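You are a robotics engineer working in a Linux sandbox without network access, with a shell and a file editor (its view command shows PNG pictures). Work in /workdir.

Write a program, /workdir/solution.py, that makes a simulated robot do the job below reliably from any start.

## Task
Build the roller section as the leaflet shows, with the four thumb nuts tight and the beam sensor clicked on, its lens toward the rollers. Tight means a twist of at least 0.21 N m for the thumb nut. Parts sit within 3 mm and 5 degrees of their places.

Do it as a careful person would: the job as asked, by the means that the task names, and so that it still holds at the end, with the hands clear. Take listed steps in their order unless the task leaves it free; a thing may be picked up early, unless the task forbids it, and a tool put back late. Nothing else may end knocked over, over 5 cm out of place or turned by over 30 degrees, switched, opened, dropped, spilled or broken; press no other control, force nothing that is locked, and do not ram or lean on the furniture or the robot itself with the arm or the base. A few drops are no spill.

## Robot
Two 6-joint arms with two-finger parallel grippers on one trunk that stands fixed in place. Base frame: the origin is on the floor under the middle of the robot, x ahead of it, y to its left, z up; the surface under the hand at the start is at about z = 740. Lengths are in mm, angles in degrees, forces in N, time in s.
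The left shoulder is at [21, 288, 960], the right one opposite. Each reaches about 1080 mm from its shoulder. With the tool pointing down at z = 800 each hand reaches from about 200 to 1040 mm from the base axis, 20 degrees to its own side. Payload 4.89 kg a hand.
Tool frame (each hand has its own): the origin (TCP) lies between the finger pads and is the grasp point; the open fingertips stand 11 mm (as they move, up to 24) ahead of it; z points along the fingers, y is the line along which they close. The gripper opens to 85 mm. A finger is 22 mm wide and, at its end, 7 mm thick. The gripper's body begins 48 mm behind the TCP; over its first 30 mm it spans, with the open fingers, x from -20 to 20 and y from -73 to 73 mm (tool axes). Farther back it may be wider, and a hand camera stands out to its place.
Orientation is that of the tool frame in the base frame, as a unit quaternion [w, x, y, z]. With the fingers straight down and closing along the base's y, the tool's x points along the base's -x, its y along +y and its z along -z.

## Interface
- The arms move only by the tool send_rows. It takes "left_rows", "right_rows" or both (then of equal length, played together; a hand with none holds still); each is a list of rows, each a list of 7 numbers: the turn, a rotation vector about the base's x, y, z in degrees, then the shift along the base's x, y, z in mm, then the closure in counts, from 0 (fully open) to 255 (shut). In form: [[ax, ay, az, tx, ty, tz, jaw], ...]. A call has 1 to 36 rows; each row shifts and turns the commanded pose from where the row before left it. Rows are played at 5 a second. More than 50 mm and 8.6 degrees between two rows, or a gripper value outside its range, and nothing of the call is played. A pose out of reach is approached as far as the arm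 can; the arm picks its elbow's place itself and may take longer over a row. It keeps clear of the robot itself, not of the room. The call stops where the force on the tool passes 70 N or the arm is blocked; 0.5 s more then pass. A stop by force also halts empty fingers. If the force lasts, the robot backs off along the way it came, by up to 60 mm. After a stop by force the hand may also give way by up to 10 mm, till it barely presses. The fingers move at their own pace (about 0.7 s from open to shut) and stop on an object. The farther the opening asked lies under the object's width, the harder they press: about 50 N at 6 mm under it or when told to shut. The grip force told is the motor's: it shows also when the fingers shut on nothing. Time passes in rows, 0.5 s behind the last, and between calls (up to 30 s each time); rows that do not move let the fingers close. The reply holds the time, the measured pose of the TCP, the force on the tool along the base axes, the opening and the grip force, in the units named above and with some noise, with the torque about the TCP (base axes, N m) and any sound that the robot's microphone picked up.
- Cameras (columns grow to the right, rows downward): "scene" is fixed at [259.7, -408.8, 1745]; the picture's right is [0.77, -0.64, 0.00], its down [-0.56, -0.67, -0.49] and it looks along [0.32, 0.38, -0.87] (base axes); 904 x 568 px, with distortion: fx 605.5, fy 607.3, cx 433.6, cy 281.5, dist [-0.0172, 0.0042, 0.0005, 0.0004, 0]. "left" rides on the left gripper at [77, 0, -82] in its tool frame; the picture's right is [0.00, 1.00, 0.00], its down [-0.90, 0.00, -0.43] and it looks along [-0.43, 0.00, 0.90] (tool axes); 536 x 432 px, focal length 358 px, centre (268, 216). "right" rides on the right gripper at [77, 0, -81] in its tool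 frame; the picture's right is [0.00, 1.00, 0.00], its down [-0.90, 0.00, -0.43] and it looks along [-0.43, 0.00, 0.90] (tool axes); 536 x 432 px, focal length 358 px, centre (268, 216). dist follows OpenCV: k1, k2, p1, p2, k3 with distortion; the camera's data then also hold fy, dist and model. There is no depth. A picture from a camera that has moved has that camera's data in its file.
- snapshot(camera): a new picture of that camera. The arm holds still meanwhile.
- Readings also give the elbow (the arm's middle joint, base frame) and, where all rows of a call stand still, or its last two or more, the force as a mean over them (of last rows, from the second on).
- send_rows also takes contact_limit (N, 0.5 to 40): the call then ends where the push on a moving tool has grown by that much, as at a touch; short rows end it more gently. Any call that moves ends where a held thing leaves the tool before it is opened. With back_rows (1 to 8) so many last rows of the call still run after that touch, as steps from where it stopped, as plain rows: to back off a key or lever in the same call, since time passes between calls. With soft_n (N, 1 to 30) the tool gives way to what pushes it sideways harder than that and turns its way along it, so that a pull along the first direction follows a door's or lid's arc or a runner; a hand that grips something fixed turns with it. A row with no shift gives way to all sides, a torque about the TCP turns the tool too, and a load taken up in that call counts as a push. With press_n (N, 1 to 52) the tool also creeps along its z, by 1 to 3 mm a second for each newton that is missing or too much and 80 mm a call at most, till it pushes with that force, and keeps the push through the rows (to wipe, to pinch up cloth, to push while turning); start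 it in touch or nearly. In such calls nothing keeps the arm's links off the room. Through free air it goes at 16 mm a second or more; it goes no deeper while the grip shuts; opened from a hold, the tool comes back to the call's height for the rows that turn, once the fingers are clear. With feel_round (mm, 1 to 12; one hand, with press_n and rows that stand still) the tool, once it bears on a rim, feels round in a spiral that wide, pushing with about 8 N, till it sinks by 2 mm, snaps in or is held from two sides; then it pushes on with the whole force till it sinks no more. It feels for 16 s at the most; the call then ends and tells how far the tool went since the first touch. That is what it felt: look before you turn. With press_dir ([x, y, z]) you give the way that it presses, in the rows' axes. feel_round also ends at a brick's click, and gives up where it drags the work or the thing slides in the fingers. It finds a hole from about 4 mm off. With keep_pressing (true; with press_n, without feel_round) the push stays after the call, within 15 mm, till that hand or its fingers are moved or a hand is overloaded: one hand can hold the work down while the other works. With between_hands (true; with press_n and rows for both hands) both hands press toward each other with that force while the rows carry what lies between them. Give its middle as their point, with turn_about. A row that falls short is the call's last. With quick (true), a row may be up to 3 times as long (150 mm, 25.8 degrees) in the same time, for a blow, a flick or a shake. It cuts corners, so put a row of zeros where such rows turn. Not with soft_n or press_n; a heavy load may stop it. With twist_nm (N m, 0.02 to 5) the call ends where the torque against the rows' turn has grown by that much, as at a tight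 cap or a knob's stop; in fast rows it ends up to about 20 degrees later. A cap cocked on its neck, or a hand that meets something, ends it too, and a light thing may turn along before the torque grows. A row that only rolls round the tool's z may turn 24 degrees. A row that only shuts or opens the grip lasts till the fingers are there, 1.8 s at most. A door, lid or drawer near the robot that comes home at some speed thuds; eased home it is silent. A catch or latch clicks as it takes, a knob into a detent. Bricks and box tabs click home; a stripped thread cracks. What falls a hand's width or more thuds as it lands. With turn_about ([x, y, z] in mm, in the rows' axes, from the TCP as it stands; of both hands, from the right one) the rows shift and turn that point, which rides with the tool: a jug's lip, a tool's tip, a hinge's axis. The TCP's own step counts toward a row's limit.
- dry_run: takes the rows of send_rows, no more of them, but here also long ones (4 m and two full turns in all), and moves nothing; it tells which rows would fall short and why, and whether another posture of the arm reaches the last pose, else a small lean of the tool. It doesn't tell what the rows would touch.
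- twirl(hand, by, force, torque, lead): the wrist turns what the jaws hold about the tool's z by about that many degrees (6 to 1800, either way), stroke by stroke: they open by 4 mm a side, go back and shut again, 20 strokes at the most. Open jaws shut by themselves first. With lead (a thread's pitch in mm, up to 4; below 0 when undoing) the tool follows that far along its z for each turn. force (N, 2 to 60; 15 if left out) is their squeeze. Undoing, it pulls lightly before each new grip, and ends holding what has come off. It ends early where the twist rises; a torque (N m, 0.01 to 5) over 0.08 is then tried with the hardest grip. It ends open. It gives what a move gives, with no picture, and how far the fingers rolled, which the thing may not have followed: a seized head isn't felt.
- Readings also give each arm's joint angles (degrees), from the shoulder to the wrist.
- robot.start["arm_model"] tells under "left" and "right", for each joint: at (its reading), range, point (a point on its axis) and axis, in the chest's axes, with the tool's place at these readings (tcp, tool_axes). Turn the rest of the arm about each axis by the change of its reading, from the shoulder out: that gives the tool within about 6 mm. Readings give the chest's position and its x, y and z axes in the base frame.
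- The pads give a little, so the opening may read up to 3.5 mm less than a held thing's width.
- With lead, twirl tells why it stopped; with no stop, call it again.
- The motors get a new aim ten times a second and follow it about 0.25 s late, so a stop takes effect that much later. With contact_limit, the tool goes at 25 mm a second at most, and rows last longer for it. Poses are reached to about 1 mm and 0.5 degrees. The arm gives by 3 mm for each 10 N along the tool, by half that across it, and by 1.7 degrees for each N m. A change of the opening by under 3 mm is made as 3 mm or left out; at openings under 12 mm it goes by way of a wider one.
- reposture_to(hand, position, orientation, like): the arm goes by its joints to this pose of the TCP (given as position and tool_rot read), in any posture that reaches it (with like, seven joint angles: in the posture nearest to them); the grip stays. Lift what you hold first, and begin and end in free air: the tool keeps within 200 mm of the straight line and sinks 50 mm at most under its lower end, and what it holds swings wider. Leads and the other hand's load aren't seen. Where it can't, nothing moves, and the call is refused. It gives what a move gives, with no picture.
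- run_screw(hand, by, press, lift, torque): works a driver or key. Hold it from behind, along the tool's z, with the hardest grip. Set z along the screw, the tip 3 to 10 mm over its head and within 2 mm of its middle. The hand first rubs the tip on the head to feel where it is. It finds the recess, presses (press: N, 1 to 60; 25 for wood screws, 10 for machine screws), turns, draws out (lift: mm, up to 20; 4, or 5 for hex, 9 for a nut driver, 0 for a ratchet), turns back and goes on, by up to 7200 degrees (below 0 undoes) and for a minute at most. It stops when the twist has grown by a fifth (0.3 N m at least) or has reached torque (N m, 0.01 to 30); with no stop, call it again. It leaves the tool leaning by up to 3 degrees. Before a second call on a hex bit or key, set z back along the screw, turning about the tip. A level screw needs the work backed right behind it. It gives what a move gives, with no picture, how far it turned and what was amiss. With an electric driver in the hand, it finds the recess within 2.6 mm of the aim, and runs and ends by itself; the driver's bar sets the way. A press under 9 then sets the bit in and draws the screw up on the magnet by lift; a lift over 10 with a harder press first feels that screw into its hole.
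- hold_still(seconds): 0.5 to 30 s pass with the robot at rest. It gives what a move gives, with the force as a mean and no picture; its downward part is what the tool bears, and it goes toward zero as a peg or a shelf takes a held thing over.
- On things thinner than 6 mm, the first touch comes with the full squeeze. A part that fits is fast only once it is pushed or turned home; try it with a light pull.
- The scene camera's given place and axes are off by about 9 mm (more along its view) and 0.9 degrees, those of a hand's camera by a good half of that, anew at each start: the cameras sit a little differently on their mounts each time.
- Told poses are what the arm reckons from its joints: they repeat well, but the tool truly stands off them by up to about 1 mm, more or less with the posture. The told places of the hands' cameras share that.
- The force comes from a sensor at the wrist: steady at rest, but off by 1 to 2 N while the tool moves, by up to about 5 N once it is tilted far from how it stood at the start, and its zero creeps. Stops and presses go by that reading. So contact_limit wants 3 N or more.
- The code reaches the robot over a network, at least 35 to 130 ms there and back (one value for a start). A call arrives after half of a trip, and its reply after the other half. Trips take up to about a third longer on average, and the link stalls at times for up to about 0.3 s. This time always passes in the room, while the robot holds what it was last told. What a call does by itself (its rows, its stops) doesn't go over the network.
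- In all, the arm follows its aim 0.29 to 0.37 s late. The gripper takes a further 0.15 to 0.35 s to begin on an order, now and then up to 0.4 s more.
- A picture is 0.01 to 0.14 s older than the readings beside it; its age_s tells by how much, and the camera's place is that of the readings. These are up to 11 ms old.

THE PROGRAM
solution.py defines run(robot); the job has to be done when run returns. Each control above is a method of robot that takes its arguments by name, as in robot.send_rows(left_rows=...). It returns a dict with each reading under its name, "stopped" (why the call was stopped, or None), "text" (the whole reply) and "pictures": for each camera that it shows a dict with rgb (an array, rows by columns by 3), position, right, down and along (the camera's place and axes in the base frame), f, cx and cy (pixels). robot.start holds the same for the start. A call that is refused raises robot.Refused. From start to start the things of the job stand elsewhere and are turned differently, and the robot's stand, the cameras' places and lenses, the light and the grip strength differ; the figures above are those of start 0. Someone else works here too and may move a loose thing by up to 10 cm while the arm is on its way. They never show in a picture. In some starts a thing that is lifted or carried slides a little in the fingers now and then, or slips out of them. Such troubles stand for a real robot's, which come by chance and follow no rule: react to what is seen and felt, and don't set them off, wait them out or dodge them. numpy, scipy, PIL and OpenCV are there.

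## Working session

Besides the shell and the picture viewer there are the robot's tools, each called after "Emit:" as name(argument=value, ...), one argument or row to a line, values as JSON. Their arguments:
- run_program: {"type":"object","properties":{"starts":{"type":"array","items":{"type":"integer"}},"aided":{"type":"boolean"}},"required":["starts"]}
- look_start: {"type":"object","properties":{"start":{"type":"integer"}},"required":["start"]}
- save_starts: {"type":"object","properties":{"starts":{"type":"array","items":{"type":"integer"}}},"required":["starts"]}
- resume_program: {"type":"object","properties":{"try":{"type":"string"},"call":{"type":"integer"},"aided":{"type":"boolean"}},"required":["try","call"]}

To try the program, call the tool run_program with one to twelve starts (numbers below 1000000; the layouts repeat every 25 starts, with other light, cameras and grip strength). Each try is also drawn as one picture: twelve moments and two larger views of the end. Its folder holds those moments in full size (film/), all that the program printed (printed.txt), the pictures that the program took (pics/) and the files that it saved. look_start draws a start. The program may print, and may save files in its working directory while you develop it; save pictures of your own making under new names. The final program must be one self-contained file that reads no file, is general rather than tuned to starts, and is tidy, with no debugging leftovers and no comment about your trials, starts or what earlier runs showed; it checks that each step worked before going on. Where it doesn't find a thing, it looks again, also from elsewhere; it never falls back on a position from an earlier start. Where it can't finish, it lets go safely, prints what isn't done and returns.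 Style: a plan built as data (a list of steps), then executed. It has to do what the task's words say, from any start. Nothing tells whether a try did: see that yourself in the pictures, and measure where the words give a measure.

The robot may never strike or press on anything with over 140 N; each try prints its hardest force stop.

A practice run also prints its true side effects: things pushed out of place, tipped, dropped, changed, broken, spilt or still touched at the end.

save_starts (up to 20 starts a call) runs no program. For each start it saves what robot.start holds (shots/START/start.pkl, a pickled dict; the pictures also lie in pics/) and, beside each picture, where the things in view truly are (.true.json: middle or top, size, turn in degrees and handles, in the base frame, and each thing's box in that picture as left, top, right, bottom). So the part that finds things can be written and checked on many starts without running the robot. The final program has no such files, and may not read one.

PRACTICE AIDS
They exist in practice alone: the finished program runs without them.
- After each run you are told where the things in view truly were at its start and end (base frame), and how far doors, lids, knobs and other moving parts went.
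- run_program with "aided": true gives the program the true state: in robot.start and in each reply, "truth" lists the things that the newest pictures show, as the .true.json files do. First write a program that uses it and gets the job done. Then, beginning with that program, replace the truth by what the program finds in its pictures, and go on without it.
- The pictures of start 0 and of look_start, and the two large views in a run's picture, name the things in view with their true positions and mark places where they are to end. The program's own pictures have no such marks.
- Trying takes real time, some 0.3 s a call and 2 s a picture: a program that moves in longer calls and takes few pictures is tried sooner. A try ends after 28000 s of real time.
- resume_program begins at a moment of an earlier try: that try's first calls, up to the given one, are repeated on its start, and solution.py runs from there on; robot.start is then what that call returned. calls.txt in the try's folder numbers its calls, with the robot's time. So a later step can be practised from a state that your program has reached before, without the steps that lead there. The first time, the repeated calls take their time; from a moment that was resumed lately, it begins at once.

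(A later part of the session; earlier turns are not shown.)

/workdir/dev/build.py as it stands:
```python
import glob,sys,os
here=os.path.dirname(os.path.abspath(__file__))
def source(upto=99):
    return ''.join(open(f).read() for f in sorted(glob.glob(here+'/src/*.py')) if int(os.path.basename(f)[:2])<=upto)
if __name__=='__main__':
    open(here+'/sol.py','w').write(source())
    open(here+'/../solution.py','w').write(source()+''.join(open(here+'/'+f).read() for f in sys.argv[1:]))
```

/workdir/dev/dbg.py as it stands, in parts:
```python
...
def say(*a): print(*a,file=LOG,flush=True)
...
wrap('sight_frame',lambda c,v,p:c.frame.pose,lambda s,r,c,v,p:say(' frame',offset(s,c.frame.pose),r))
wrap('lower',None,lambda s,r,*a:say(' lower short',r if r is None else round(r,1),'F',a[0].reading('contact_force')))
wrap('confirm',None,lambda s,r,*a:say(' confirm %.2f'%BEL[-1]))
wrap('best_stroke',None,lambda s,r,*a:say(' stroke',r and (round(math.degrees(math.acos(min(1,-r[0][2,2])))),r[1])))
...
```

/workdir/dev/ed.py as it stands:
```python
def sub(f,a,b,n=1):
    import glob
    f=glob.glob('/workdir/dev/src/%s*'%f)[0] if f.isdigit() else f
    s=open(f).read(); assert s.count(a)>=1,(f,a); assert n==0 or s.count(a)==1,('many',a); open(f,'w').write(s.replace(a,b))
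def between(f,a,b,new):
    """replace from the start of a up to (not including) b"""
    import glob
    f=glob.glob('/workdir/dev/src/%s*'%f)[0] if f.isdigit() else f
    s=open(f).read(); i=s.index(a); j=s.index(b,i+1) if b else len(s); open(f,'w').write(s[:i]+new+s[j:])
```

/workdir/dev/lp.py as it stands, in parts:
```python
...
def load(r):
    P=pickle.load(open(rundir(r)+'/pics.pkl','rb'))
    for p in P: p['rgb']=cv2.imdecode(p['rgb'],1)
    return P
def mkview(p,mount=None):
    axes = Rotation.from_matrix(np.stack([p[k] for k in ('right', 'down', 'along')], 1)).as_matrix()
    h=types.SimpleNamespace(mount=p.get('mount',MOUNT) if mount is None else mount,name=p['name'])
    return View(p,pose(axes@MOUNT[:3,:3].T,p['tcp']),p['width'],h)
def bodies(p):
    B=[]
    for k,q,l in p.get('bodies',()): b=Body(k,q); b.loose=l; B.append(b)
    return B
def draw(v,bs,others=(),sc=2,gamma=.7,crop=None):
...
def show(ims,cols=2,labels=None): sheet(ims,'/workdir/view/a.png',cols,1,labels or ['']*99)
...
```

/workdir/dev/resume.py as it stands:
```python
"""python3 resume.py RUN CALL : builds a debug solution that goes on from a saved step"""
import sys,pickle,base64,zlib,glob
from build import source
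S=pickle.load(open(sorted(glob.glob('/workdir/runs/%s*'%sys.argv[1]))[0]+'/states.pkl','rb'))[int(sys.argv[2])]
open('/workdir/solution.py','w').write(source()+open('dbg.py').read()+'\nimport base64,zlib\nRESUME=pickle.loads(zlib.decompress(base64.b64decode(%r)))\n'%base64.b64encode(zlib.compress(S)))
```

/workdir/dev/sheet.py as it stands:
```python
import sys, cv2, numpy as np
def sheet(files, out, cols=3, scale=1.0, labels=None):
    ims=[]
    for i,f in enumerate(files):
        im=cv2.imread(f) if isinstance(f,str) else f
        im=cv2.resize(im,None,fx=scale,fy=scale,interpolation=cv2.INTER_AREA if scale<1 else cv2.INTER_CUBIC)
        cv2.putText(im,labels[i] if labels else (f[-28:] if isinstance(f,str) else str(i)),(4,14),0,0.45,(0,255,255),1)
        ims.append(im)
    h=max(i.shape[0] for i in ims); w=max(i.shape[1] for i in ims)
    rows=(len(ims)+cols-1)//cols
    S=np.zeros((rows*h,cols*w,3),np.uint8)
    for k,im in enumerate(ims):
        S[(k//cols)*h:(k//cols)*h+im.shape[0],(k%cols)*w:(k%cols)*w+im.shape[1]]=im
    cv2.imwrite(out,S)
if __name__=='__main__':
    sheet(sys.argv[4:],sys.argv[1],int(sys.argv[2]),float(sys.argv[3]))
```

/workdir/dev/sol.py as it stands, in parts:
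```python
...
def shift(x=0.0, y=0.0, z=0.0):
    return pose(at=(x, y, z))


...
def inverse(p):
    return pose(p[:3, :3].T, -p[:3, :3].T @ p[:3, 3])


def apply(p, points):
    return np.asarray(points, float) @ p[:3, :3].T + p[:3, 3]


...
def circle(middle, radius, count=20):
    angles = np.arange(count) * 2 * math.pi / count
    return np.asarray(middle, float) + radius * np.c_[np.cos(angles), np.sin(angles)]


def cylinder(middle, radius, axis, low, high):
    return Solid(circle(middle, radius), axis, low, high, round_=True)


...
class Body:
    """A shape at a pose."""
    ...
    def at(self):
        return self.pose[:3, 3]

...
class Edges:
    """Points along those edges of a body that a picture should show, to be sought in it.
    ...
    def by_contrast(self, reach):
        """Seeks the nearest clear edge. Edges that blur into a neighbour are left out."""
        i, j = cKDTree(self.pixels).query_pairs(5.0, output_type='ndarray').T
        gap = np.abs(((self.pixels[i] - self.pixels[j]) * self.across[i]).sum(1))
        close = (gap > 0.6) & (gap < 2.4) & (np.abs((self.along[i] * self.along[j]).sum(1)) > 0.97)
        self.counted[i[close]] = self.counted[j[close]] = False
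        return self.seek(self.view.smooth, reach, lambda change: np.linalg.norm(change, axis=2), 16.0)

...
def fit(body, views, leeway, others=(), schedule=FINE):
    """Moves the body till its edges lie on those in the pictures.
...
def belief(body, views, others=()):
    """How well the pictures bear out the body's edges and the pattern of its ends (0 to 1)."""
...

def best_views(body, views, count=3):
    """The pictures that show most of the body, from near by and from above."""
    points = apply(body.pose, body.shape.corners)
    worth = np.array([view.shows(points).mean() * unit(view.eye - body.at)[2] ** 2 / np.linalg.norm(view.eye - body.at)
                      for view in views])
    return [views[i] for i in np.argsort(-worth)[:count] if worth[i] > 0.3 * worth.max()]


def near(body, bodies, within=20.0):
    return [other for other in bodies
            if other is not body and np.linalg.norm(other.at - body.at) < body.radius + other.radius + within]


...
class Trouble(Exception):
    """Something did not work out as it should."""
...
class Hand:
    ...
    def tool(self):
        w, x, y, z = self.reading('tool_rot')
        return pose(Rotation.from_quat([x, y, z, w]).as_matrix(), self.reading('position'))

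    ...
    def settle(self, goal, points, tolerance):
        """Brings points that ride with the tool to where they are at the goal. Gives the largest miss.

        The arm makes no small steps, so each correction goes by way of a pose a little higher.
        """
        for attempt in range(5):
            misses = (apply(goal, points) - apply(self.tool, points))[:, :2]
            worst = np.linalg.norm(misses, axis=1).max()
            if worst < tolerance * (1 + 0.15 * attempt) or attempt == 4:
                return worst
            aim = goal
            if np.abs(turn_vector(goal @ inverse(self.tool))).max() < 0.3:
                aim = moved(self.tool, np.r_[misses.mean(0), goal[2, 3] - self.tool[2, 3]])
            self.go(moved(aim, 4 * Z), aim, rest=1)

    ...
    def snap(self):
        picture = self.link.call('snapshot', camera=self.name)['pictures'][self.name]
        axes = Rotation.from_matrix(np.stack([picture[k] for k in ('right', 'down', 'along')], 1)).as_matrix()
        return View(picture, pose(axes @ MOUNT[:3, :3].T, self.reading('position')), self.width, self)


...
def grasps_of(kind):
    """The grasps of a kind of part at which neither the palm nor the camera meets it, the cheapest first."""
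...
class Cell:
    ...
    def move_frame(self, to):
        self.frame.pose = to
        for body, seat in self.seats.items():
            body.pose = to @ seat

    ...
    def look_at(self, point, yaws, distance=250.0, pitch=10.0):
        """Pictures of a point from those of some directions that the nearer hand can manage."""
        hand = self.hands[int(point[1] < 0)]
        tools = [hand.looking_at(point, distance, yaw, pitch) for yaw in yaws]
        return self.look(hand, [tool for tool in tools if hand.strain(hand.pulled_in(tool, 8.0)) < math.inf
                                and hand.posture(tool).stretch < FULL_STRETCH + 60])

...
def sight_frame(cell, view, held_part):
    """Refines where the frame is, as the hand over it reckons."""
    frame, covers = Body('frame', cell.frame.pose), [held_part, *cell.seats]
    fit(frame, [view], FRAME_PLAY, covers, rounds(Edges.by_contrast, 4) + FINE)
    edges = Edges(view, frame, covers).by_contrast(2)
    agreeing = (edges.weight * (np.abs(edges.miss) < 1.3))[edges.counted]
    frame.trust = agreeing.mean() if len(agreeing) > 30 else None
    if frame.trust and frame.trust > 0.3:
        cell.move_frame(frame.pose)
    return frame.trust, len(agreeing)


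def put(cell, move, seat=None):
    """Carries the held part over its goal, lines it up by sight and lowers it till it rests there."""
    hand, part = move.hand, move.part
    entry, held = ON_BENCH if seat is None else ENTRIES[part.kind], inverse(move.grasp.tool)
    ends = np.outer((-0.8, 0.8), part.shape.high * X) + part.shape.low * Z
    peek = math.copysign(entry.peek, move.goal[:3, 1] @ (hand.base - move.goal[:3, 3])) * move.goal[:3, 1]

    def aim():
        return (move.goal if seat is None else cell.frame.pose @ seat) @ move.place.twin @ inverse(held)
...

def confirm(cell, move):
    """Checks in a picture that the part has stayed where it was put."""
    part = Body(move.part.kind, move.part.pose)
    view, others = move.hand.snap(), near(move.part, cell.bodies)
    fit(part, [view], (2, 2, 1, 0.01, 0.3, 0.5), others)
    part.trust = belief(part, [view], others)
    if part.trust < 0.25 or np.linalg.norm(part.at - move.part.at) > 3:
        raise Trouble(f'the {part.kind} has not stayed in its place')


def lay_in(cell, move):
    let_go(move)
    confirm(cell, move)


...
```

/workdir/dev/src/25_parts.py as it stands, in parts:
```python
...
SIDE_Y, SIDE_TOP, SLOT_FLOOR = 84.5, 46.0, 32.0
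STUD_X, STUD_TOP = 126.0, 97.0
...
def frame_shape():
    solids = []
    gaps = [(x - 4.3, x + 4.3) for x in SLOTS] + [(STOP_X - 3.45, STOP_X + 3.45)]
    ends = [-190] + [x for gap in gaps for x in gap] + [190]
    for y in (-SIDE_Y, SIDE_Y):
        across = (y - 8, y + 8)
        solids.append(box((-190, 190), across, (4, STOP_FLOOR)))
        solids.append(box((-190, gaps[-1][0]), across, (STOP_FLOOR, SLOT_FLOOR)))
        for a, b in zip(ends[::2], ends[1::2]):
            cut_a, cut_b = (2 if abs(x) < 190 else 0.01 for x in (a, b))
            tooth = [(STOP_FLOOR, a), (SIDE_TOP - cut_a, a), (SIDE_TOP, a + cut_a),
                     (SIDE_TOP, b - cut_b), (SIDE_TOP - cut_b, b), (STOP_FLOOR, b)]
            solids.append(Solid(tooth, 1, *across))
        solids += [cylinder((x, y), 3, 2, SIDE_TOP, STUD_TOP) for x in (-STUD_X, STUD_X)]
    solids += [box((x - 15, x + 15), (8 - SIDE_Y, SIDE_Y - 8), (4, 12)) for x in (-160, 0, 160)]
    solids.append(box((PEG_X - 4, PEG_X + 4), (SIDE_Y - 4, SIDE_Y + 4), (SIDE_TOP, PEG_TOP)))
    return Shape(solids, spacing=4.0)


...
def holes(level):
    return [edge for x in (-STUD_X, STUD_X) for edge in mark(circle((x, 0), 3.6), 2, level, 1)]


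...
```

```bash
cd /workdir/dev; ./lg 020 | grep -c . ; ./lg 020 | grep -E 'lower|confirm' | head -24 | tr '\n' '|' | sed 's/F \[[^]]*\]//g; s/lower short//g'; echo; awk '/^STEP.*far keeper/{p=1} p' ../runs/020_start0/log.txt | grep -v 'w 85' | cut -c1-215 | head -64
```

```text
139
  -0.6 |  0.0 | confirm 0.66|  -0.2 |  0.4 | confirm 0.63|  0.3 |  0.0 | confirm 0.67|  0.0 |  -0.2 | confirm 0.56|  -0.6 |  -0.0 | confirm 0.59|  -0.2 |  0.2 | confirm 0.69|  0.1 |  -0.2 | confirm 0.50|  0.7 |  0.2 | confirm 0.71|
STEP #142 far keeper bar
MOVE #142 t290 keeper bar [648. 180. 744.] -> [878.  14. 790.] seat left 67/12 roll0 cost6 pk0.4 o32 pl1.6 o27
  #143 r 19 [  -0.2   -0.2   -2.7 -327.  -425.7  260. ]  -> [449.6, -480.1, 1099.5] t 302.3 F [-0.2, -0.1, 0.1] T [0.03, -0.04, 0.0] w 28.8
  #144 l 15 [  -7.3   -7.8  -83.8  189.6 -229.2 -268.6]  -> [640.1, 252.1, 832.1] t 306.1 F [-0.4, 0.2, 0.5] T [-0.03, -0.07, -0.01] w 31.7
  #145 snap 40 left
 sight [ 0.03 -0.02 -0.03 -0.   -0.   -0.  ] 0.78
  #146 l 2 [ -0.1  -0.2  -0.   -0.3  -0.3 -38.5]  -> [639.6, 251.2, 793.6] t 307.5 F [-0.5, -0.3, 0.6] T [0.05, -0.05, 0.0] w 31.7
 settle 0.68 in 0
  #147 l 8 [  0.   0.   0.   0.   0. -26.] {'contact_limit': 6} -> [639.7, 251.5, 768.0] t 309.9 F [-0.3, 0.0, 0.4] T [0.0, -0.05, 0.0] w 31.7
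 lower short 0.4 F [-0.3  0.   0.4]
  #148 l 1 [0. 0. 0. 0. 0. 0.]  -> [639.7, 251.5, 767.9] t 311.3 F [-0.7, 0.3, 0.3] T [-0.03, -0.1, 0.0] w 0.0
  #149 l 1 [0. 0. 0. 0. 0. 0.]  -> [639.7, 251.5, 767.9] t 312.9 F [-0.3, 0.1, 0.4] T [-0.01, -0.05, 0.0] w 32.0
  #150 l 3 [ 0.  0.  0.  0.  0. 40.]  -> [639.8, 251.6, 807.2] t 314.3 F [-0.9, 0.0, -0.9] T [-0.04, -0.14, 0.0] w 32.0
! carry the fingers do not get round the keeper bar
  #151 l 1 [0. 0. 0. 0. 0. 0.]  -> [639.7, 251.5, 807.3] t 315.7 F [-0.6, 0.0, -1.0] T [-0.04, -0.1, 0.0] w 38.2
  #152 r 1 [0. 0. 0. 0. 0. 0.]  -> [449.6, -480.1, 1099.6] t 317.1 F [-0.1, 0.0, 0.5] T [0.01, -0.01, 0.0] w 34.9
  #154 snap 41 left
  #156 snap 42 left
  #158 snap 43 left
  #160 snap 44 left
  #162 snap 45 left
  #164 r 3 [0.  0.  0.  0.1 0.3 0.6]  -> [449.9, -480.4, 1100.0] t 337.3 F [0.0, -0.3, 0.5] T [0.05, 0.0, 0.0] w 84.2
  #165 snap 46 right
  #166 r 10 [  0.    0.    0.  290.1   0.4 -10. ]  -> [740.7, -479.7, 1090.0] t 340.2 F [-0.5, 0.1, 0.5] T [-0.02, -0.07, 0.0] w 84.2
  #167 snap 47 right
  #168 r 8 [  0.  -10.    0.  139.3 149.7 -50. ]  -> [879.5, -329.9, 1040.6] t 342.8 F [-0.1, -0.8, -0.2] T [0.11, 0.0, 0.02] w 84.2
  #169 snap 48 right
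  #170 r 9 [   0.     9.8    0.1 -159.5  199.9   29.4]  -> [720.0, -129.5, 1070.1] t 345.5 F [0.0, -0.3, 0.8] T [0.06, -0.02, 0.01] w 84.2
  #171 snap 49 right
  #172 r 9 [   0.2    0.5   -0.2 -250.    -0.5   29.9]  -> [470.3, -130.1, 1099.8] t 348.2 F [0.0, 0.3, 0.9] T [-0.03, -0.01, 0.01] w 84.2
  #173 snap 50 right
 orient 10 [180.   0.  -0.] 0.00
FOUND #173 10 short [] frame [794.01   9.74 739.81] -87.25 low []
STEP #173 far keeper bar
MOVE #173 t348 keeper bar [591. 229. 744.] -> [878.  14. 790.] seat left 67/12 roll0 cost6 pk0.4 o32 pl1.6 o27
  #174 r 11 [  -0.2   -0.2   -0.2  -20.3 -349.9    0.2]  -> [449.2, -480.5, 1100.3] t 357.6 F [0.0, -0.2, 0.6] T [0.03, 0.0, -0.01] w 84.2
  #175 l 15 [  -7.2   -8.2  -80.9  129.6 -179.9 -267.6]  -> [580.4, 300.1, 831.6] t 361.4 F [-0.8, 0.4, 0.6] T [-0.06, -0.07, -0.01] w 32.4
  #176 snap 51 left
 sight [ 0.03  0.19 -0.03 -0.   -0.01  0.06] 0.76
  #177 l 2 [ -0.   -0.    0.2  -0.4  -0.1 -38.2]  -> [580.2, 300.2, 793.6] t 362.8 F [-0.7, -0.4, 0.4] T [0.05, -0.09, 0.02] w 32.4
 settle 0.35 in 0
  #178 l 8 [  0.    0.    0.    0.    0.  -26.2] {'contact_limit': 6} -> [580.4, 300.3, 767.4] t 365.2 F [-0.3, 0.1, -0.1] T [-0.04, -0.03, 0.0] w 32.4
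 lower short 0.0 F [-0.3  0.1 -0.1]
  #179 l 1 [0. 0. 0. 0. 0. 0.]  -> [580.4, 300.3, 767.4] t 366.8 F [-0.4, 0.0, 0.1] T [0.03, -0.08, -0.01] w 15.8
  #180 l 3 [ 0.  0.  0.  0.  0. 25.]  -> [580.2, 300.2, 792.2] t 368.2 F [-0.2, 0.0, -1.4] T [0.04, -0.02, -0.01] w 15.8
  #181 l 16 [  -0.2   -0.    -6.4  266.8 -216.    79.1]  -> [846.2, 84.2, 871.0] t 372.2 F [-0.6, 0.2, -1.5] T [0.02, -0.07, 0.01] w 15.8
  #182 snap 52 left
 inhand [-0.06 -0.09  0.52  0.01 -0.35 -0.15] 0.49
 frame [ 0.19  0.18  0.02 -0.01  0.    0.  ] (np.float32(0.7732351), 244)
  #183 l 3 [ 0.9 -0.1  0.2 28.8  1.   0.3]  -> [874.5, 85.6, 871.8] t 373.9 F [-0.8, -0.2, -1.5] T [0.07, -0.1, 0.01] w 15.8
  #184 l 3 [ 0.   0.   0.   0.7 -0.5 -0.5]  -> [875.9, 84.9, 871.6] t 375.3 F [-0.3, 0.1, -1.1] T [0.03, -0.04, 0.01] w 15.8
  #185 l 3 [ 0.   0.   0.  -0.7  0.2 -0.3]  -> [875.7, 85.1, 871.1] t 376.7 F [-1.0, 0.5, -0.6] T [0.0, -0.14, 0.01] w 15.8
  #186 l 3 [ 0.   0.   0.  -0.5 -0.   0.2]  -> [875.6, 85.2, 871.3] t 378.1 F [-0.4, -0.1, -0.9] T [0.09, -0.04, 0.01] w 15.8
  #187 l 3 [ 0.   0.   0.  -0.4 -0.1 -0. ]  -> [874.3, 85.1, 871.1] t 379.5 F [-0.2, 0.1, -1.1] T [0.06, -0.02, -0.01] w 15.8
 settle 1.39 in 4
  #188 l 17 [  0.    0.    0.    0.    0.  -60.8] {'contact_limit': 12} -> [874.8, 84.8, 813.7] t 383.7 F [-0.2, -0.1, 4.6] T [0.26, 0.03, 0.07] w 15.8
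 lower short 0.4 F [-0.2 -0.1  4.6]
  #189 l 1 [0. 0. 0. 0. 0. 0.]  -> [874.8, 84.9, 813.7] t 385.5 F [-0.7, 0.3, 0.5] T [-0.04, -0.09, 0.03] w 27.4
  #190 l 3 [ 0.  0.  0.  0.  0. 45.]  -> [874.8, 85.1, 855.2] t 386.9 F [-0.6, 0.2, -0.7] T [-0.05, -0.07, 0.0] w 27.4
  #191 snap 53 left
! confirm the keeper bar has not stayed in its place
 confirm 0.18
! carry the keeper bar has not stayed in its place
  #192 l 1 [0. 0. 0. 0. 0. 0.]  -> [874.8, 85.1, 855.2] t 388.3 F [-0.6, 0.2, -0.6] T [-0.06, -0.07, 0.02] w 33.1
```

```bash
cd /workdir/dev; cat > t1.py <<'EOF'
from lp import *
P=load('020'); ims=[]
for i in (52,53):
    v=mkview(P[i]); B=bodies(P[i+1 if i==52 else i]); f=B[0]; seated=[b for b in B if not b.loose and 'roller' in b.kind]
    k=[b for b in B if b.kind=='keeper bar' and b.at[2]>770][0]
    if i==52:
        g=[g for g in grasps_of('keeper bar') if abs(-(g.tool@shift(z=20))[0,3]-67)<1.5 and abs(math.degrees(math.atan2(g.tool[0,2],-g.tool[2,2]))-12)<1][0]
        k=Body('keeper bar',v.tool@inverse(g.tool))
    ims.append(draw(v,[f,k],[k]+seated,1.7))
    e=Edges(v,k,[f]+seated).by_contrast(2); L=np.abs(e.ways[:,0])>.7; print(len(e.points),e.counted.sum(),L.sum(),e.weight[L].mean(),e.weight[~L].mean(),np.abs(e.miss[L]).mean(),np.abs(e.miss[~L]).mean(), belief(k,[v],[f]+seated))
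show(ims)
EOF
python3 t1.py
```

```text
105 105 97 0.9049484 0.625 0.7632329604839282 1.0036041963030584 0.5012643703778268
202 202 202 1.0 nan 0.6444759254930494 nan 0.14490752793161354/workdir/dev/t1.py:10: RuntimeWarning: Mean of empty slice.
  e=Edges(v,k,[f]+seated).by_contrast(2); L=np.abs(e.ways[:,0])>.7; print(len(e.points),e.counted.sum(),L.sum(),e.weight[L].mean(),e.weight[~L].mean(),np.abs(e.miss[L]).mean(),np.abs(e.miss[~L]).mean(), belief(k,[v],[f]+seated))
numpy/_core/_methods.py:144: RuntimeWarning: invalid value encountered in divide
  ret = ret.dtype.type(ret / rcount)
numpy/_core/_methods.py:144: RuntimeWarning: invalid value encountered in scalar divide
  ret = ret.dtype.type(ret / rcount)
```

View /workdir/view/a.png

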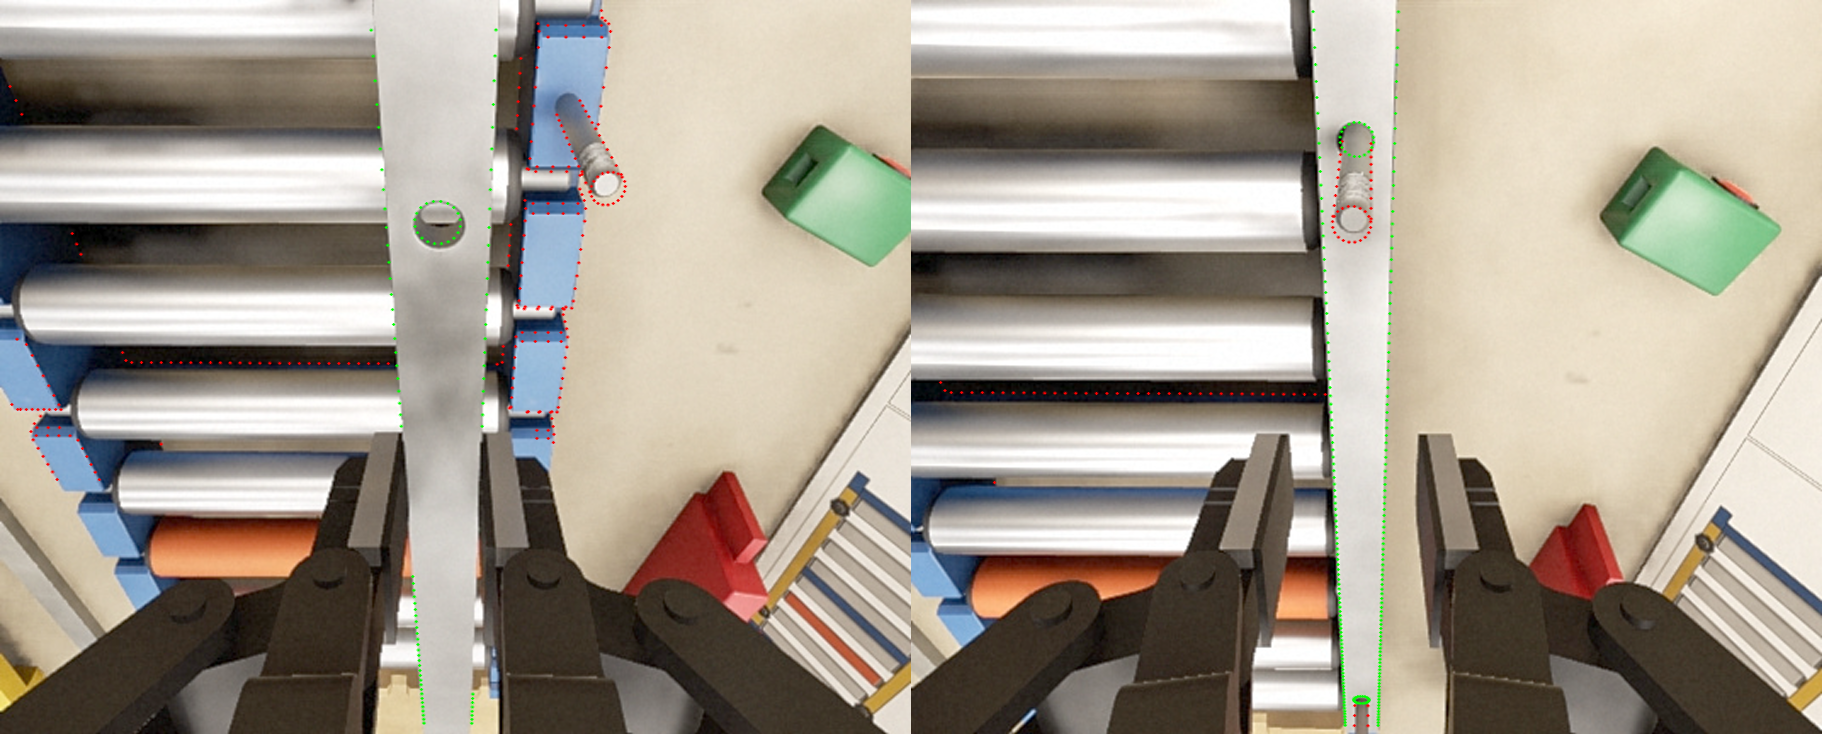

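```bash
cd /workdir/dev; python3 - <<'EOF'
from ed import *
sub('25','''        solids += [cylinder((x, y), 3, 2, SIDE_TOP, STUD_TOP) for x in (-STUD_X, STUD_X)]
''','''        solids += [cylinder((x, y), radius, 2, *z) for x in (-STUD_X, STUD_X)
                   for radius, z in ((3, (SIDE_TOP, STUD_TOP - 1.5)), (2.1, (STUD_TOP - 1.5, STUD_TOP)))]
''')
sub('25','circle((x, 0), 3.6)','circle((x, 0), 3.8)')
sub('35','''def best_views(''','''def support(body, views, others=()):
    """The share of the body's visible edges that the pictures show, or None if hardly any are visible."""
    hits = []
    for view in views:
        edges = Edges(view, body, others).by_contrast(2)
        hits += list((edges.weight * (np.abs(edges.miss) < 0.8 + 0.3 * np.linalg.norm(edges.slope, axis=1)))[edges.counted])
    return float(np.mean(hits)) if len(hits) > 20 else None


def best_views(''')
sub('40','(1 + 0.15 * attempt)','(1 + 0.35 * attempt)')
between('70',"    edges = Edges(view, frame, covers)","def put(",'''    frame.trust = support(frame, [view], covers)
    if frame.trust and frame.trust > 0.3:
        cell.move_frame(frame.pose)
    return frame.trust


''')
between('70','def confirm','def lay_in','''def lies_there(cell, part, views):
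    seen, others = Body(part.kind, part.pose), near(part, cell.bodies)
    fit(seen, views, (2, 2, 1, 0.01, 0.5, 0.5), others)
    part.trust = support(seen, views, others) or 0.0
    strayed = apply(seen.pose, part.shape.corners) - apply(part.pose, part.shape.corners)
    return part.trust > 0.4 and np.linalg.norm(strayed, axis=1).max() < 3


def confirm(cell, move):
    """Checks in a picture, and if need be in more from elsewhere, that the part has stayed where it was put."""
    part = move.part
    if not (lies_there(cell, part, [move.hand.snap()]) or lies_there(cell, part, cell.look_at(part.at, (-60, 0, 60)))):
        raise Trouble(f'the {part.kind} has not stayed in its place')


''')
sub('dbg.py',"say(' confirm %.2f'%BEL[-1]))","0)\nwrap('lies_there',None,lambda s,r,c,p,v:say(' lies',len(v),r,'%.2f'%p.trust))")
EOF
python3 resume.py 020 173
```

```text
(no output)
```

Emit:
resume_program(
  try="020_start0",
  call=173,
  aided=true,
)

```text
start 0: the program ran to its end; ended at 1842 s after 591 calls; force stops 0; side effects: none; picture: runs/021_start0/film.png
truly, at the start (base frame, mm): roller frame middle [794.0, 9.0, 787.0], turned -87.0 degrees; lane roller middle [789.0, 322.0, 764.0], turned -95.0 degrees; lane roller middle [845.0, 317.0, 764.0], turned -95.0 degrees; lane roller middle [945.0, 363.0, 755.0], turned 53.0 degrees; lane roller middle [557.0, 217.0, 752.0], turned 92.0 degrees; lane roller middle [772.0, -299.0, 764.0], turned -89.0 degrees; brake roller middle [892.0, -289.0, 757.0], turned 3.0 degrees; lane roller middle [745.0, -436.0, 752.0], turned 5.0 degrees; lane roller middle [716.0, -300.0, 764.0], turned -89.0 degrees; keeper bar middle [648.0, 180.0, 744.0], turned -84.0 degrees; guide rail middle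 [510.0, 299.0, 754.0], turned -90.0 degrees; keeper bar middle [629.0, -179.0, 744.0], turned 96.0 degrees; guide rail middle [574.0, -138.0, 754.0], turned -92.0 degrees; end stop middle [967.0, -123.0, 768.0], turned -11.0 degrees; thumb nut middle [570.0, 439.0, 748.0], turned -86.0 degrees; thumb nut middle [531.0, -243.0, 748.0], turned 178.0 degrees
truly, at the end (base frame, mm): roller frame middle [794.0, 9.0, 787.0], turned -87.0 degrees; lane roller middle [789.0, 114.0, 776.0], turned -177.0 degrees; lane roller middle [787.0, 156.0, 776.0], turned -177.0 degrees; lane roller middle [802.0, -138.0, 776.0], turned 3.0 degrees; lane roller middle [791.0, 72.0, 776.0], turned -177.0 degrees; lane roller middle [794.0, 30.0, 776.0], turned -177.0 degrees; brake roller middle [796.0, -54.0, 776.0], turned 3.0 degrees; lane roller middle [798.0, -96.0, 776.0], turned 3.0 degrees; lane roller middle [795.0, -12.0, 776.0], turned 3.0 degrees; keeper bar middle [879.0, 13.0, 790.0], turned -87.0 degrees; guide rail middle [879.0, 13.0, 808.0], turned 93.0 degrees; keeper bar middle [710.0, 5.0, 790.0], turned 92.0 degrees; guide rail middle [709.0, 5.0, 808.0], turned -87.0 degrees; end stop middle [800.0, -165.0, 784.0], turned -87.0 degrees; thumb nut middle [704.0, 131.0, 830.0], turned -137.0 degrees; thumb nut middle [872.0, 139.0, 830.0], turned 5.0 degrees
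beam sensor: the beam sensor is not where it was
beam sensor: the beam sensor is not where it was
beam sensor: the beam sensor is not where it was
beam sensor: the beam sensor is not where it was
```

```bash
cd /workdir/dev; ./lg 021 | grep -v '^STEP' | cut -c1-150 | head -130
```

```text
MOVE #173 t348 keeper bar [591. 229. 744.] -> [878.  14. 790.] seat left 67/12 roll0 cost6 pk0.4 o32 pl1.6 o27
 sight [-0.35 -0.1  -0.02 -0.   -0.    0.05] 0.77
 settle 0.82 in 0
 lower short 0.0 F [-0.6  0.   0. ]
 inhand [ 0.27 -0.08  0.53  0.   -0.15 -0.15] 0.72
 frame [ 0.13  0.26  0.17 -0.01 -0.01  0.02] 0.849470853805542
 settle 0.57 in 1
 lower short 0.2 F [-1.1 -0.3  4.4]
 lies 1 True 0.92
MOVE #188 t377 keeper bar [ 628. -178.  744.] -> [710.   5. 790.] seat right 67/12 roll0 cost5 pk0.5 o32 pl1.7 o27
 sight [-0.3  -0.27 -0.01  0.   -0.01 -0.02] 0.79
 settle 0.41 in 0
 lower short 0.7 F [-0.4 -0.6  0.2]
 inhand [ 0.05 -0.03  0.39  0.   -0.08  0.01] 0.77
 frame [ 0.17 -0.42 -0.03  0.    0.   -0.01] 0.7499268651008606
 settle 0.74 in 2
 lower short 0.0 F [-1.3 -0.3  6. ]
 lies 1 True 1.00
MOVE #204 t408 guide rail [510. 299. 754.] -> [878.  13. 808.] seat left 53/0 roll-0 cost4 pk0.4 o32 pl0.8 o27
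 sight [-0.07 -0.04  0.02 -0.   -0.    0.05] 0.83
 settle 0.52 in 0
 lower short 0.5 F [ 0.2 -0.3  0.3]
 inhand [-0.43  0.06 -0.66 -0.01  0.06 -0.01] 0.81
 frame [-0.22  0.09 -0.07  0.01  0.   -0.02] 0.8164246678352356
 settle 0.81 in 3
 lower short -0.0 F [-1.   0.9  5.1]
 lies 1 True 1.00
MOVE #221 t444 guide rail [ 574. -137.  754.] -> [710.   6. 808.] seat right 53/0 roll-0 cost3 pk0.3 o32 pl0.5 o27
 sight [-0.27  0.1   0.   -0.   -0.    0.11] 0.83
 settle 0.69 in 0
 lower short -0.5 F [-0.4  0.2  0.5]
 inhand [ 0.33 -0.03  0.4   0.01 -0.25 -0.04] 0.81
 frame [ 0.13 -0.39  0.02  0.    0.    0.  ] 0.7738425731658936
 settle 1.01 in 4
 lower short 0.0 F [-1.4 -1.3  4.9]
 lies 1 True 1.00
MOVE #239 t476 thumb nut [756. 514. 748.] -> [872. 139. 830.] seat left 0/0 roll-0 cost1 pk0.1 o42 pl0.1 o37
 sight [-0.1  -0.09  0.03 -0.    0.    0.1 ] 0.82
 settle 0.75 in 0
 lower short -0.1 F [ 0.3 -0.2  0.2]
 inhand [-0.46  0.06  1.57 -0.01 -0.91 -0.  ] 0.73
 frame [ 0.01  0.28 -0.07  0.   -0.   -0.06] 0.888337254524231
 settle 0.36 in 2
 lower short 1.4 F [ 0.8 -0.4  0.9]
 stroke (0, 180.0)
MOVE #323 t715 thumb nut [ 531. -242.  748.] -> [ 884. -113.  830.] seat right 0/0 roll-0 cost1 pk0.0 o42 pl0.1 o37
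 sight [-0.23  0.05 -0.01 -0.   -0.    1.99] 0.54
 settle 0.64 in 0
 lower short 0.3 F [-0.1  0.   1. ]
 inhand [-0.4  -0.   -0.21 -0.01  0.09  0.  ] 0.55
 frame [-0.16 -0.04  0.02  0.   -0.    0.07] 0.9329805970191956
 settle 0.50 in 0
 lower short 0.5 F [-0.4 -0.2  0.9]
 stroke (0, 180.0)
MOVE #404 t947 thumb nut [570. 440. 748.] -> [703. 131. 830.] seat left 0/0 roll0 cost1 pk0.1 o42 pl0.1 o37
 sight [ 0.05 -0.29  0.02 -0.   -0.   -7.17] 0.81
 settle 0.68 in 0
 lower short -0.1 F [ 0.3 -0.2  0. ]
 inhand [-0.39  0.04  0.22 -0.01  0.75 -0.  ] 0.69
 frame [ 0.16  0.83 -0.    0.   -0.    0.03] 0.5862863659858704
 settle 0.17 in 1
 lower short 0.2 F [-0.1 -0.5  1.2]
 stroke (0, 180.0)
MOVE #488 t1183 thumb nut [ 608. -464.  748.] -> [ 716. -121.  830.] seat right 0/0 roll-0 cost1 pk0.0 o42 pl0.0 o37
 sight [-0.21  0.2   0.01  0.    0.   -7.4 ] 0.78
 settle 0.43 in 0
 lower short 0.4 F [-0.4  0.1  0.4]
 inhand [ 0.18  0.01  0.17  0.    1.49 -0.  ] 0.71
 frame [-0.16 -0.45 -0.01  0.01  0.   -0.08] 0.713831901550293
 settle 0.19 in 1
 lower short 7.9 F [-1.2  0.3  1. ]
 inhand [ 0.1   0.01  0.21 -0.    2.04 -0.  ] 0.72
 frame [ 0.08 -0.38 -0.01  0.01  0.   -0.06] 0.741982102394104
 settle 0.38 in 1
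 lower short 7.7 F [-1.2  0.8  0.5]
 inhand [ 0.05  0.01  0.32 -0.    2.14 -0.  ] 0.72
 frame [0.17 0.13 0.02 0.01 0.   0.02] 0.7488921880722046
 settle 0.34 in 0
 lower short 8.1 F [-0.7  0.6  0.6]
 inhand [-0.03  0.01  0.44 -0.    2.25 -0.  ] 0.73
 frame [ 0.04  0.01  0.02  0.    0.   -0.02] 0.7450181245803833
 settle 0.22 in 1
 lower short 1.4 F [-0.5  0.6  0.3]
 stroke (1, 180.0)
MOVE #583 t1435 end stop [ 967. -122.  768.] -> [ 802. -165.  783.] seat right 36/0 roll-8 cost5 pk2.9 o37 pl0.4 o29
 sight [ 0.08  0.33 -0.07 -0.02  0.01  0.31] 0.72
 settle 1.27 in 0
 lower short -0.2 F [-0.7  0.8  0.2]
 inhand [-0.47  0.03 -0.97 -0.05  0.2  -0.05] 0.77
 frame [-0.2  -0.2   0.   -0.    0.    0.02] 0.5955107808113098
 settle 0.54 in 1
 lower short -0.6 F [-1.5  0.   1.7]
 lies 1 True 0.97
 orient 1 [0. 0. 0.] 0.44
MOVE #599 t1467 beam sensor [973. 107. 751.] -> [580. 205. 751.] STAGE left 1/114 roll-0 cost30 pk0.9 o42 pl0.3 o37
! sight the beam sensor is not where it was
 sight [ 0.01  0.21 -0.63  0.16  0.   -0.  ] 0.18
! carry the beam sensor is not where it was
 orient 10 [180.  -0.   0.] 0.00
FOUND #625 10 short [] frame [793.99   9.7  739.98] -87.32 low []
 orient 1 [0. 0. 0.] 0.44
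MOVE #628 t1532 beam sensor [973. 107. 751.] -> [580. 205. 751.] STAGE left 1/114 roll-0 cost30 pk0.9 o42 pl0.3 o37
! sight the beam sensor is not where it was
 sight [ 0.    0.31 -0.21 -0.33 -0.   -0.  ] 0.19
! carry the beam sensor is not where it was
 orient 10 [180.   0.  -0.] 0.00
FOUND #654 10 short [] frame [794.18   9.85 739.82] -87.3 low []
 orient 1 [0. 0. 0.] 0.44
MOVE #657 t1596 beam sensor [973. 107. 751.] -> [580. 205. 751.] STAGE left 1/114 roll0 cost30 pk0.9 o42 pl0.3 o37
! sight the beam sensor is not where it was
 sight [ 0.    0.32 -0.71 -0.28 -0.   -0.  ] 0.19
! carry the beam sensor is not where it was
 orient 10 [0. 0. 0.] -0.05
FOUND #683 10 short [] frame [794.06   9.84 739.78] -87.28 low []
 orient 1 [180.   0.  -0.] 0.44
MOVE #686 t1660 beam sensor [973. 107. 751.] -> [580. 205. 751.] STAGE left 1/114 roll0 cost30 pk0.9 o42 pl0.3 o37
! sight the beam sensor is not where it was
 sight [-0.    0.08 -0.65 -0.6   0.   -0.  ] 0.19
! carry the beam sensor is not where it was
 orient 10 [180.   0.  -0.] 0.00
FOUND #712 10 short [] frame [794.07   9.87 739.75] -87.29 low []
 orient 1 [0. 0. 0.] 0.44
MOVE #715 t1724 beam sensor [973. 107. 751.] -> [580. 205. 751.] STAGE left 1/102 roll-0 cost31 pk1.9 o42 pl0.1 o37
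 sight [ 0.01 -0.02 -0.43  0.44 -0.01 -0.  ] 0.85
 settle 0.54 in 0
 lower short -0.7 F [0.6 0.1 1. ]
 inhand [-0.36 -0.17  0.7   0.03 -0.54  0.01] 0.82
 settle 1.86 in 0
 lower short -0.3 F [ 0.5 -0.9  1.2]
 orient 2 [ 0. -0.  0.] 0.54
```

View /workdir/runs/021_start0/film.png

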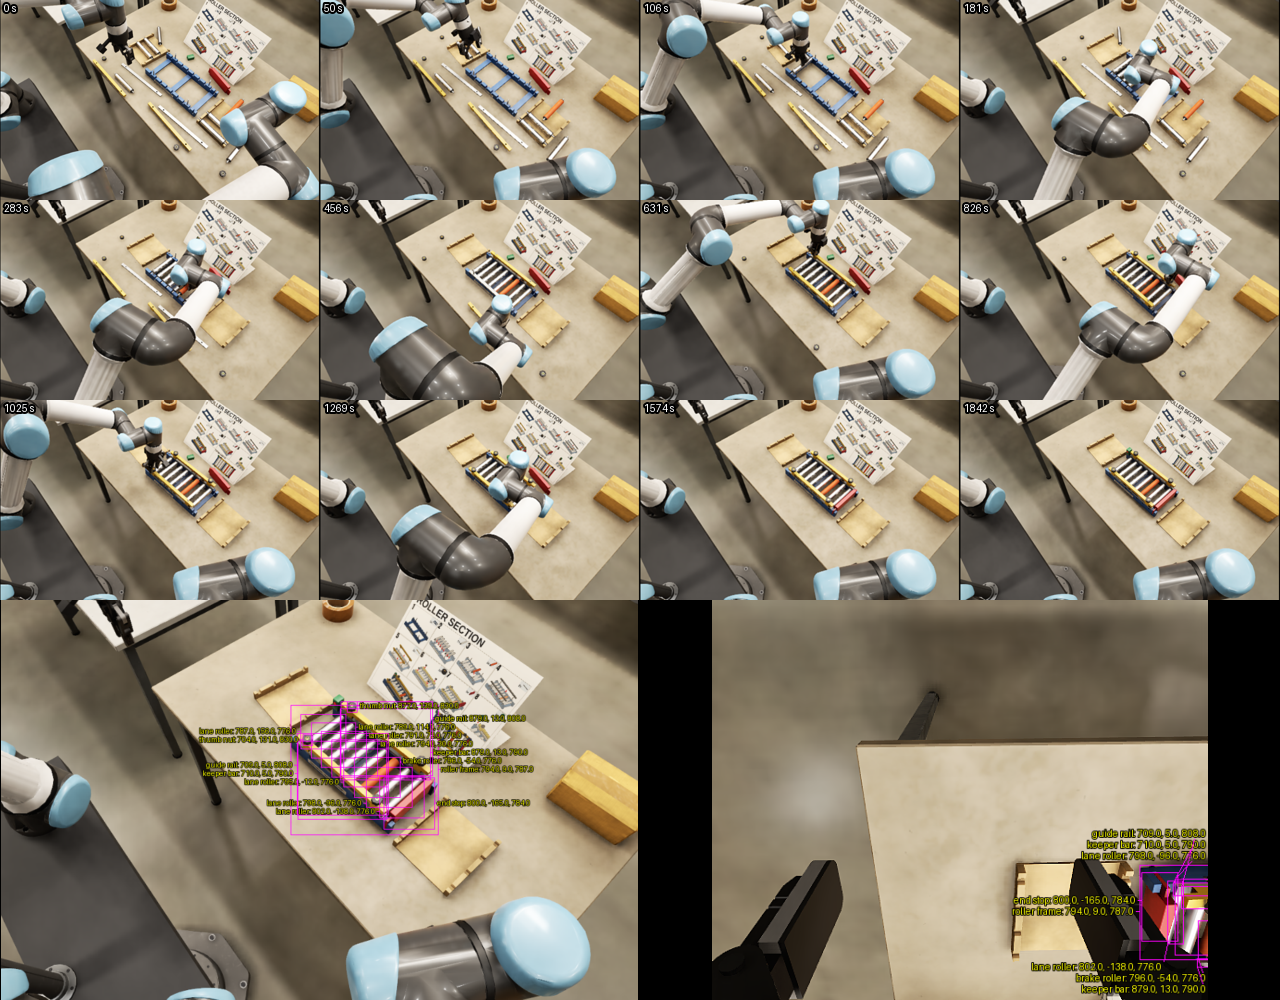

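```bash
cd /workdir/dev; L=../runs/021_start0/log.txt; awk '/^MOVE #239/,/^MOVE #323/' $L | grep '^  #' | sed -n '8,19p;66,90p' | cut -c1-175; echo; awk '/^MOVE #715/{p=1} p' $L | tail -32 | cut -c1-260
```

```text
  #247 l 17 [   0.1   -0.4    3.1  116.6 -374.7   93.2]  -> [871.6, 138.5, 885.7] t 495.7 F [0.2, 0.4, -0.5] T [-0.07, 0.01, -0.02] w 25.9
  #248 snap 13 left
  #249 l 3 [ 0.   1.2 -0.1  1.5  0.6 -1.8]  -> [873.9, 139.1, 883.8] t 497.3 F [0.4, -0.4, -0.4] T [0.06, 0.05, 0.0] w 25.9
  #250 l 3 [ 0.   0.   0.  -0.9 -0.   0.1]  -> [872.7, 139.2, 883.8] t 498.7 F [0.2, -0.4, 0.6] T [0.04, 0.01, 0.01] w 25.9
  #251 l 10 [  0.    0.    0.    0.    0.  -33.4] {'contact_limit': 4} -> [872.7, 139.4, 854.8] t 501.4 F [0.8, -0.4, 0.9] T [0.01, 0.09, 0.01] w 25.9 stopped in row 10 (left 
  #252 l 1 [0. 0. 0. 0. 0. 0.]  -> [872.7, 139.4, 854.7] t 502.9 F [0.8, -0.3, 0.0] T [0.03, 0.11, 0.02] w 38.2
  #253 l 2 [ 0.  0.  0.  0.  0. 22.]  -> [872.6, 139.2, 876.7] t 504.1 F [0.3, -0.6, -0.9] T [0.07, 0.05, -0.01] w 38.2
  #254 l 13 [ 0.3 -0.7 89.9 -0.3 -0.1  0.3]  -> [872.4, 139.2, 876.7] t 507.5 F [0.5, -0.3, -0.5] T [0.04, 0.05, 0.01] w 38.2
  #255 l 5 [  0.1   0.1  -0.1  -0.1  -0.1 -21.7]  -> [872.4, 139.5, 855.1] t 509.3 F [0.3, -0.2, -0.1] T [0.03, 0.03, 0.01] w 38.2
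  #256 l 1 [0. 0. 0. 0. 0. 0.]  -> [872.4, 139.5, 855.3] t 510.9 F [0.2, -0.4, 0.5] T [0.05, 0.03, 0.03] w 25.9
  #257 l 24 [   0.     0.  -180.     0.     0.    -1.5] {'twist_nm': 0.2} -> [872.5, 139.4, 854.8] t 516.5 F [2.2, 1.4, 3.9] T [0.01, 0.15, 0.03] w 25.9
  #258 l 1 [0. 0. 0. 0. 0. 0.]  -> [872.5, 139.4, 854.8] t 518.3 F [0.3, -0.1, 0.2] T [0.02, 0.03, 0.01] w 38.2
  #305 l 3 [ 0.3 -0.2 -0.3  0.1  0.6  2.2]  -> [872.8, 138.7, 850.1] t 672.8 F [0.5, -0.4, -0.4] T [0.04, 0.06, -0.01] w 38.2
  #306 l 1 [0. 0. 0. 0. 0. 0.]  -> [872.6, 138.6, 850.1] t 674.4 F [-0.5, -0.4, 0.1] T [0.0, 0.09, 0.0] w 25.9
  #307 l 24 [   0.     0.  -180.     0.     0.    -1.5] {'twist_nm': 0.2} -> [872.7, 140.0, 849.8] t 680.0 F [4.1, -2.1, 4.5] T [0.05, 0.22, 0.02] w 25.9
  #308 l 1 [0. 0. 0. 0. 0. 0.]  -> [872.7, 140.0, 849.7] t 681.9 F [0.5, -0.4, -0.5] T [0.06, 0.07, -0.01] w 38.2
  #309 l 25 [  0.    0.  180.4   0.    0.    0. ]  -> [871.4, 139.0, 847.5] t 687.7 F [0.4, -0.7, -0.5] T [0.1, 0.06, 0.0] w 38.2
  #310 l 3 [-0.3  0.  -0.4  0.9  0.1  2. ]  -> [871.7, 138.8, 849.8] t 689.1 F [0.4, -0.6, 0.0] T [0.09, 0.06, 0.0] w 38.2
  #311 l 1 [0. 0. 0. 0. 0. 0.]  -> [872.5, 139.0, 850.0] t 690.7 F [0.8, -0.1, -0.1] T [0.03, -0.06, 0.01] w 25.9
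  #312 l 24 [   0.     0.  -180.     0.     0.    -1.5] {'twist_nm': 0.2} -> [872.6, 139.8, 849.5] t 696.3 F [2.2, 1.5, 4.9] T [0.12, 0.15, 0.2] w 25.9
  #313 l 1 [0. 0. 0. 0. 0. 0.]  -> [872.7, 139.9, 849.5] t 698.1 F [0.6, -0.1, 0.0] T [0.01, 0.09, 0.02] w 38.2
  #314 l 24 [  0.    0.  179.6   0.    0.    0. ]  -> [871.0, 138.2, 847.4] t 703.7 F [0.5, 0.1, -0.2] T [-0.01, 0.06, 0.0] w 38.2
  #315 l 3 [ 0.3 -0.1  0.4  1.3  0.9  2.1]  -> [871.6, 138.7, 849.9] t 705.1 F [0.4, -0.6, -0.4] T [0.1, 0.04, -0.01] w 38.2
  #316 l 1 [0. 0. 0. 0. 0. 0.]  -> [872.7, 138.6, 850.0] t 706.8 F [0.7, 0.3, 0.4] T [-0.09, -0.19, -0.02] w 25.9
  #317 l 24 [   0.     0.  -180.     0.     0.    -1.5] {'twist_nm': 0.2} -> [872.7, 138.6, 850.0] t 707.8 F [0.6, 1.2, 0.1] T [0.01, -0.04, -0.2] w 25.9 stopped in row 3 (lef
  #318 l 1 [ 0.  0. -5.  0.  0.  0.]  -> [872.6, 138.6, 850.0] t 708.8 F [-1.2, -0.8, 0.4] T [0.16, -0.17, 0.25] w 25.9
  #319 l 1 [ 0.  0. -5.  0.  0.  0.]  -> [872.6, 138.6, 850.0] t 709.8 F [0.9, -0.9, -0.4] T [0.11, 0.07, 0.34] w 25.9
  #320 l 1 [ 0.  0. -5.  0.  0.  0.]  -> [872.5, 138.7, 850.0] t 710.8 F [1.1, -0.4, -0.5] T [-0.01, 0.13, 0.4] w 25.9
  #321 l 1 [ 0.  0. -5.  0.  0.  0.]  -> [872.5, 138.7, 850.0] t 711.8 F [1.3, -0.2, -0.5] T [-0.09, 0.02, 0.46] w 25.9
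  #322 l 1 [0. 0. 0. 0. 0. 0.]  -> [872.5, 138.7, 849.9] t 713.2 F [0.7, -0.2, -0.4] T [0.03, 0.1, 0.0] w 38.2
  #323 l 3 [ 0.  0.  0.  0.  0. 45.]  -> [872.3, 138.9, 894.7] t 714.6 F [0.4, -0.4, -0.8] T [0.08, 0.06, -0.02] w 38.2

  #744 snap 81 left
  #745 l 27 [  -0.    -0.2 -180.1  -41.9  100.3    0.3]  -> [609.1, 334.5, 890.7] t 1808.4 F [0.4, -0.6, 0.4] T [0.11, 0.08, -0.03] w 85.3
  #746 snap 82 left
 orient 2 [ 0.  0. -0.] 0.59
MOVE #746 t1808 beam sensor [630. 285. 760.] -> [870. 190. 806.] seat left 0/0 roll0 cost1 pk0.0 o42 pl0.3 o37
  #747 l 13 [  5.7   7.9  69.8  20.9 -49.5 -44.2]  -> [629.8, 284.4, 846.6] t 1812.0 F [0.5, -0.5, 0.4] T [0.08, 0.09, -0.01] w 41.8
  #748 snap 83 left
 sight [ 0.66 -0.05  0.04  0.01 -0.01 -0.33] 0.83
  #749 l 2 [ -0.    0.   -0.2  -0.5   0.7 -39.1]  -> [628.8, 285.5, 807.4] t 1813.4 F [0.7, -0.6, 0.7] T [0.08, 0.12, -0.01] w 41.8
 settle 0.70 in 0
  #750 l 8 [  0.    0.    0.    0.    0.  -25.9] {'contact_limit': 6} -> [629.2, 286.3, 781.6] t 1815.8 F [0.5, -1.1, 0.5] T [0.14, 0.09, -0.01] w 41.8
 lower short 0.1 F [ 0.5 -1.1  0.5]
  #751 l 1 [0. 0. 0. 0. 0. 0.]  -> [629.3, 286.3, 781.7] t 1817.2 F [0.8, -1.1, 0.7] T [0.14, 0.12, -0.02] w 25.9
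  #752 l 3 [ 0.  0.  0.  0.  0. 25.]  -> [629.5, 286.3, 806.4] t 1818.6 F [0.8, -0.5, -0.4] T [0.09, 0.12, -0.01] w 25.9
  #753 l 18 [  0.1   0.1 -87.2 240.6 -95.9  45.4]  -> [868.9, 189.6, 852.0] t 1823.0 F [0.7, -0.8, 0.5] T [0.11, 0.1, -0.02] w 25.9
  #754 snap 84 left
 inhand [-0.27 -0.   -0.07 -0.02 -0.08 -0.01] 0.17
 frame [ 0.67  0.21  0.01 -0.   -0.    0.06] 0.964149534702301
  #755 l 3 [ 0.   0.   0.   1.2  0.5 -0.1]  -> [870.8, 190.8, 852.2] t 1824.6 F [0.7, -1.3, 0.4] T [0.19, 0.1, -0.01] w 25.9
  #756 l 3 [ 0.   0.   0.  -0.7 -0.7 -0.3]  -> [870.2, 190.1, 851.4] t 1826.0 F [0.9, -0.7, 0.0] T [0.11, 0.13, -0.02] w 25.9
 settle 0.13 in 2
  #757 l 8 [  0.    0.    0.    0.    0.  -25.3] {'contact_limit': 5} -> [869.9, 190.0, 828.8] t 1828.4 F [0.9, -0.5, 1.3] T [0.07, 0.06, -0.03] w 25.9 stopped in row 8 (left hand): the force on the tool changed by as much as was asked; the commanded pose now 
 lower short -0.3 F [ 0.9 -0.5  1.3]
  #758 l 8 [0. 0. 0. 0. 0. 0.] {'press_n': 25, 'press_dir': [0, 0, -1]} -> [870.4, 190.0, 828.5] t 1830.8 F [-5.0, 1.2, 24.3] T [0.06, 0.33, -0.06] w 25.9
  #759 l 8 [0. 0. 0. 0. 0. 0.] {'press_n': 40, 'press_dir': [0, 0, -1]} -> [870.1, 190.2, 827.8] t 1833.2 F [-8.7, 1.8, 39.2] T [0.11, 0.46, -0.05] w 25.9 heard: snap
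  #760 l 1 [ 0.   0.   0.   0.   0.  19.6]  -> [870.1, 190.3, 827.8] t 1834.2 F [-0.4, 0.0, 4.5] T [0.05, 0.07, -0.05] w 25.9
  #761 l 1 [0. 0. 0. 0. 0. 0.]  -> [870.1, 190.3, 827.8] t 1836.0 F [0.1, -0.3, 0.5] T [0.03, 0.02, -0.02] w 36.7
  #762 l 3 [ 0.  0.  0.  0.  0. 45.]  -> [870.2, 190.2, 870.9] t 1837.4 F [0.5, -0.9, -0.1] T [0.14, 0.09, -0.03] w 36.7
  #763 snap 85 left
 lies 1 True 0.95
  #764 l 16 [  -0.1    0.    87.2 -420.2  289.8  229.1]  -> [449.9, 479.1, 1100.2] t 1841.6 F [0.8, -1.2, -0.3] T [0.17, 0.12, -0.01] w 36.7
END real 2088 cpu 64
```

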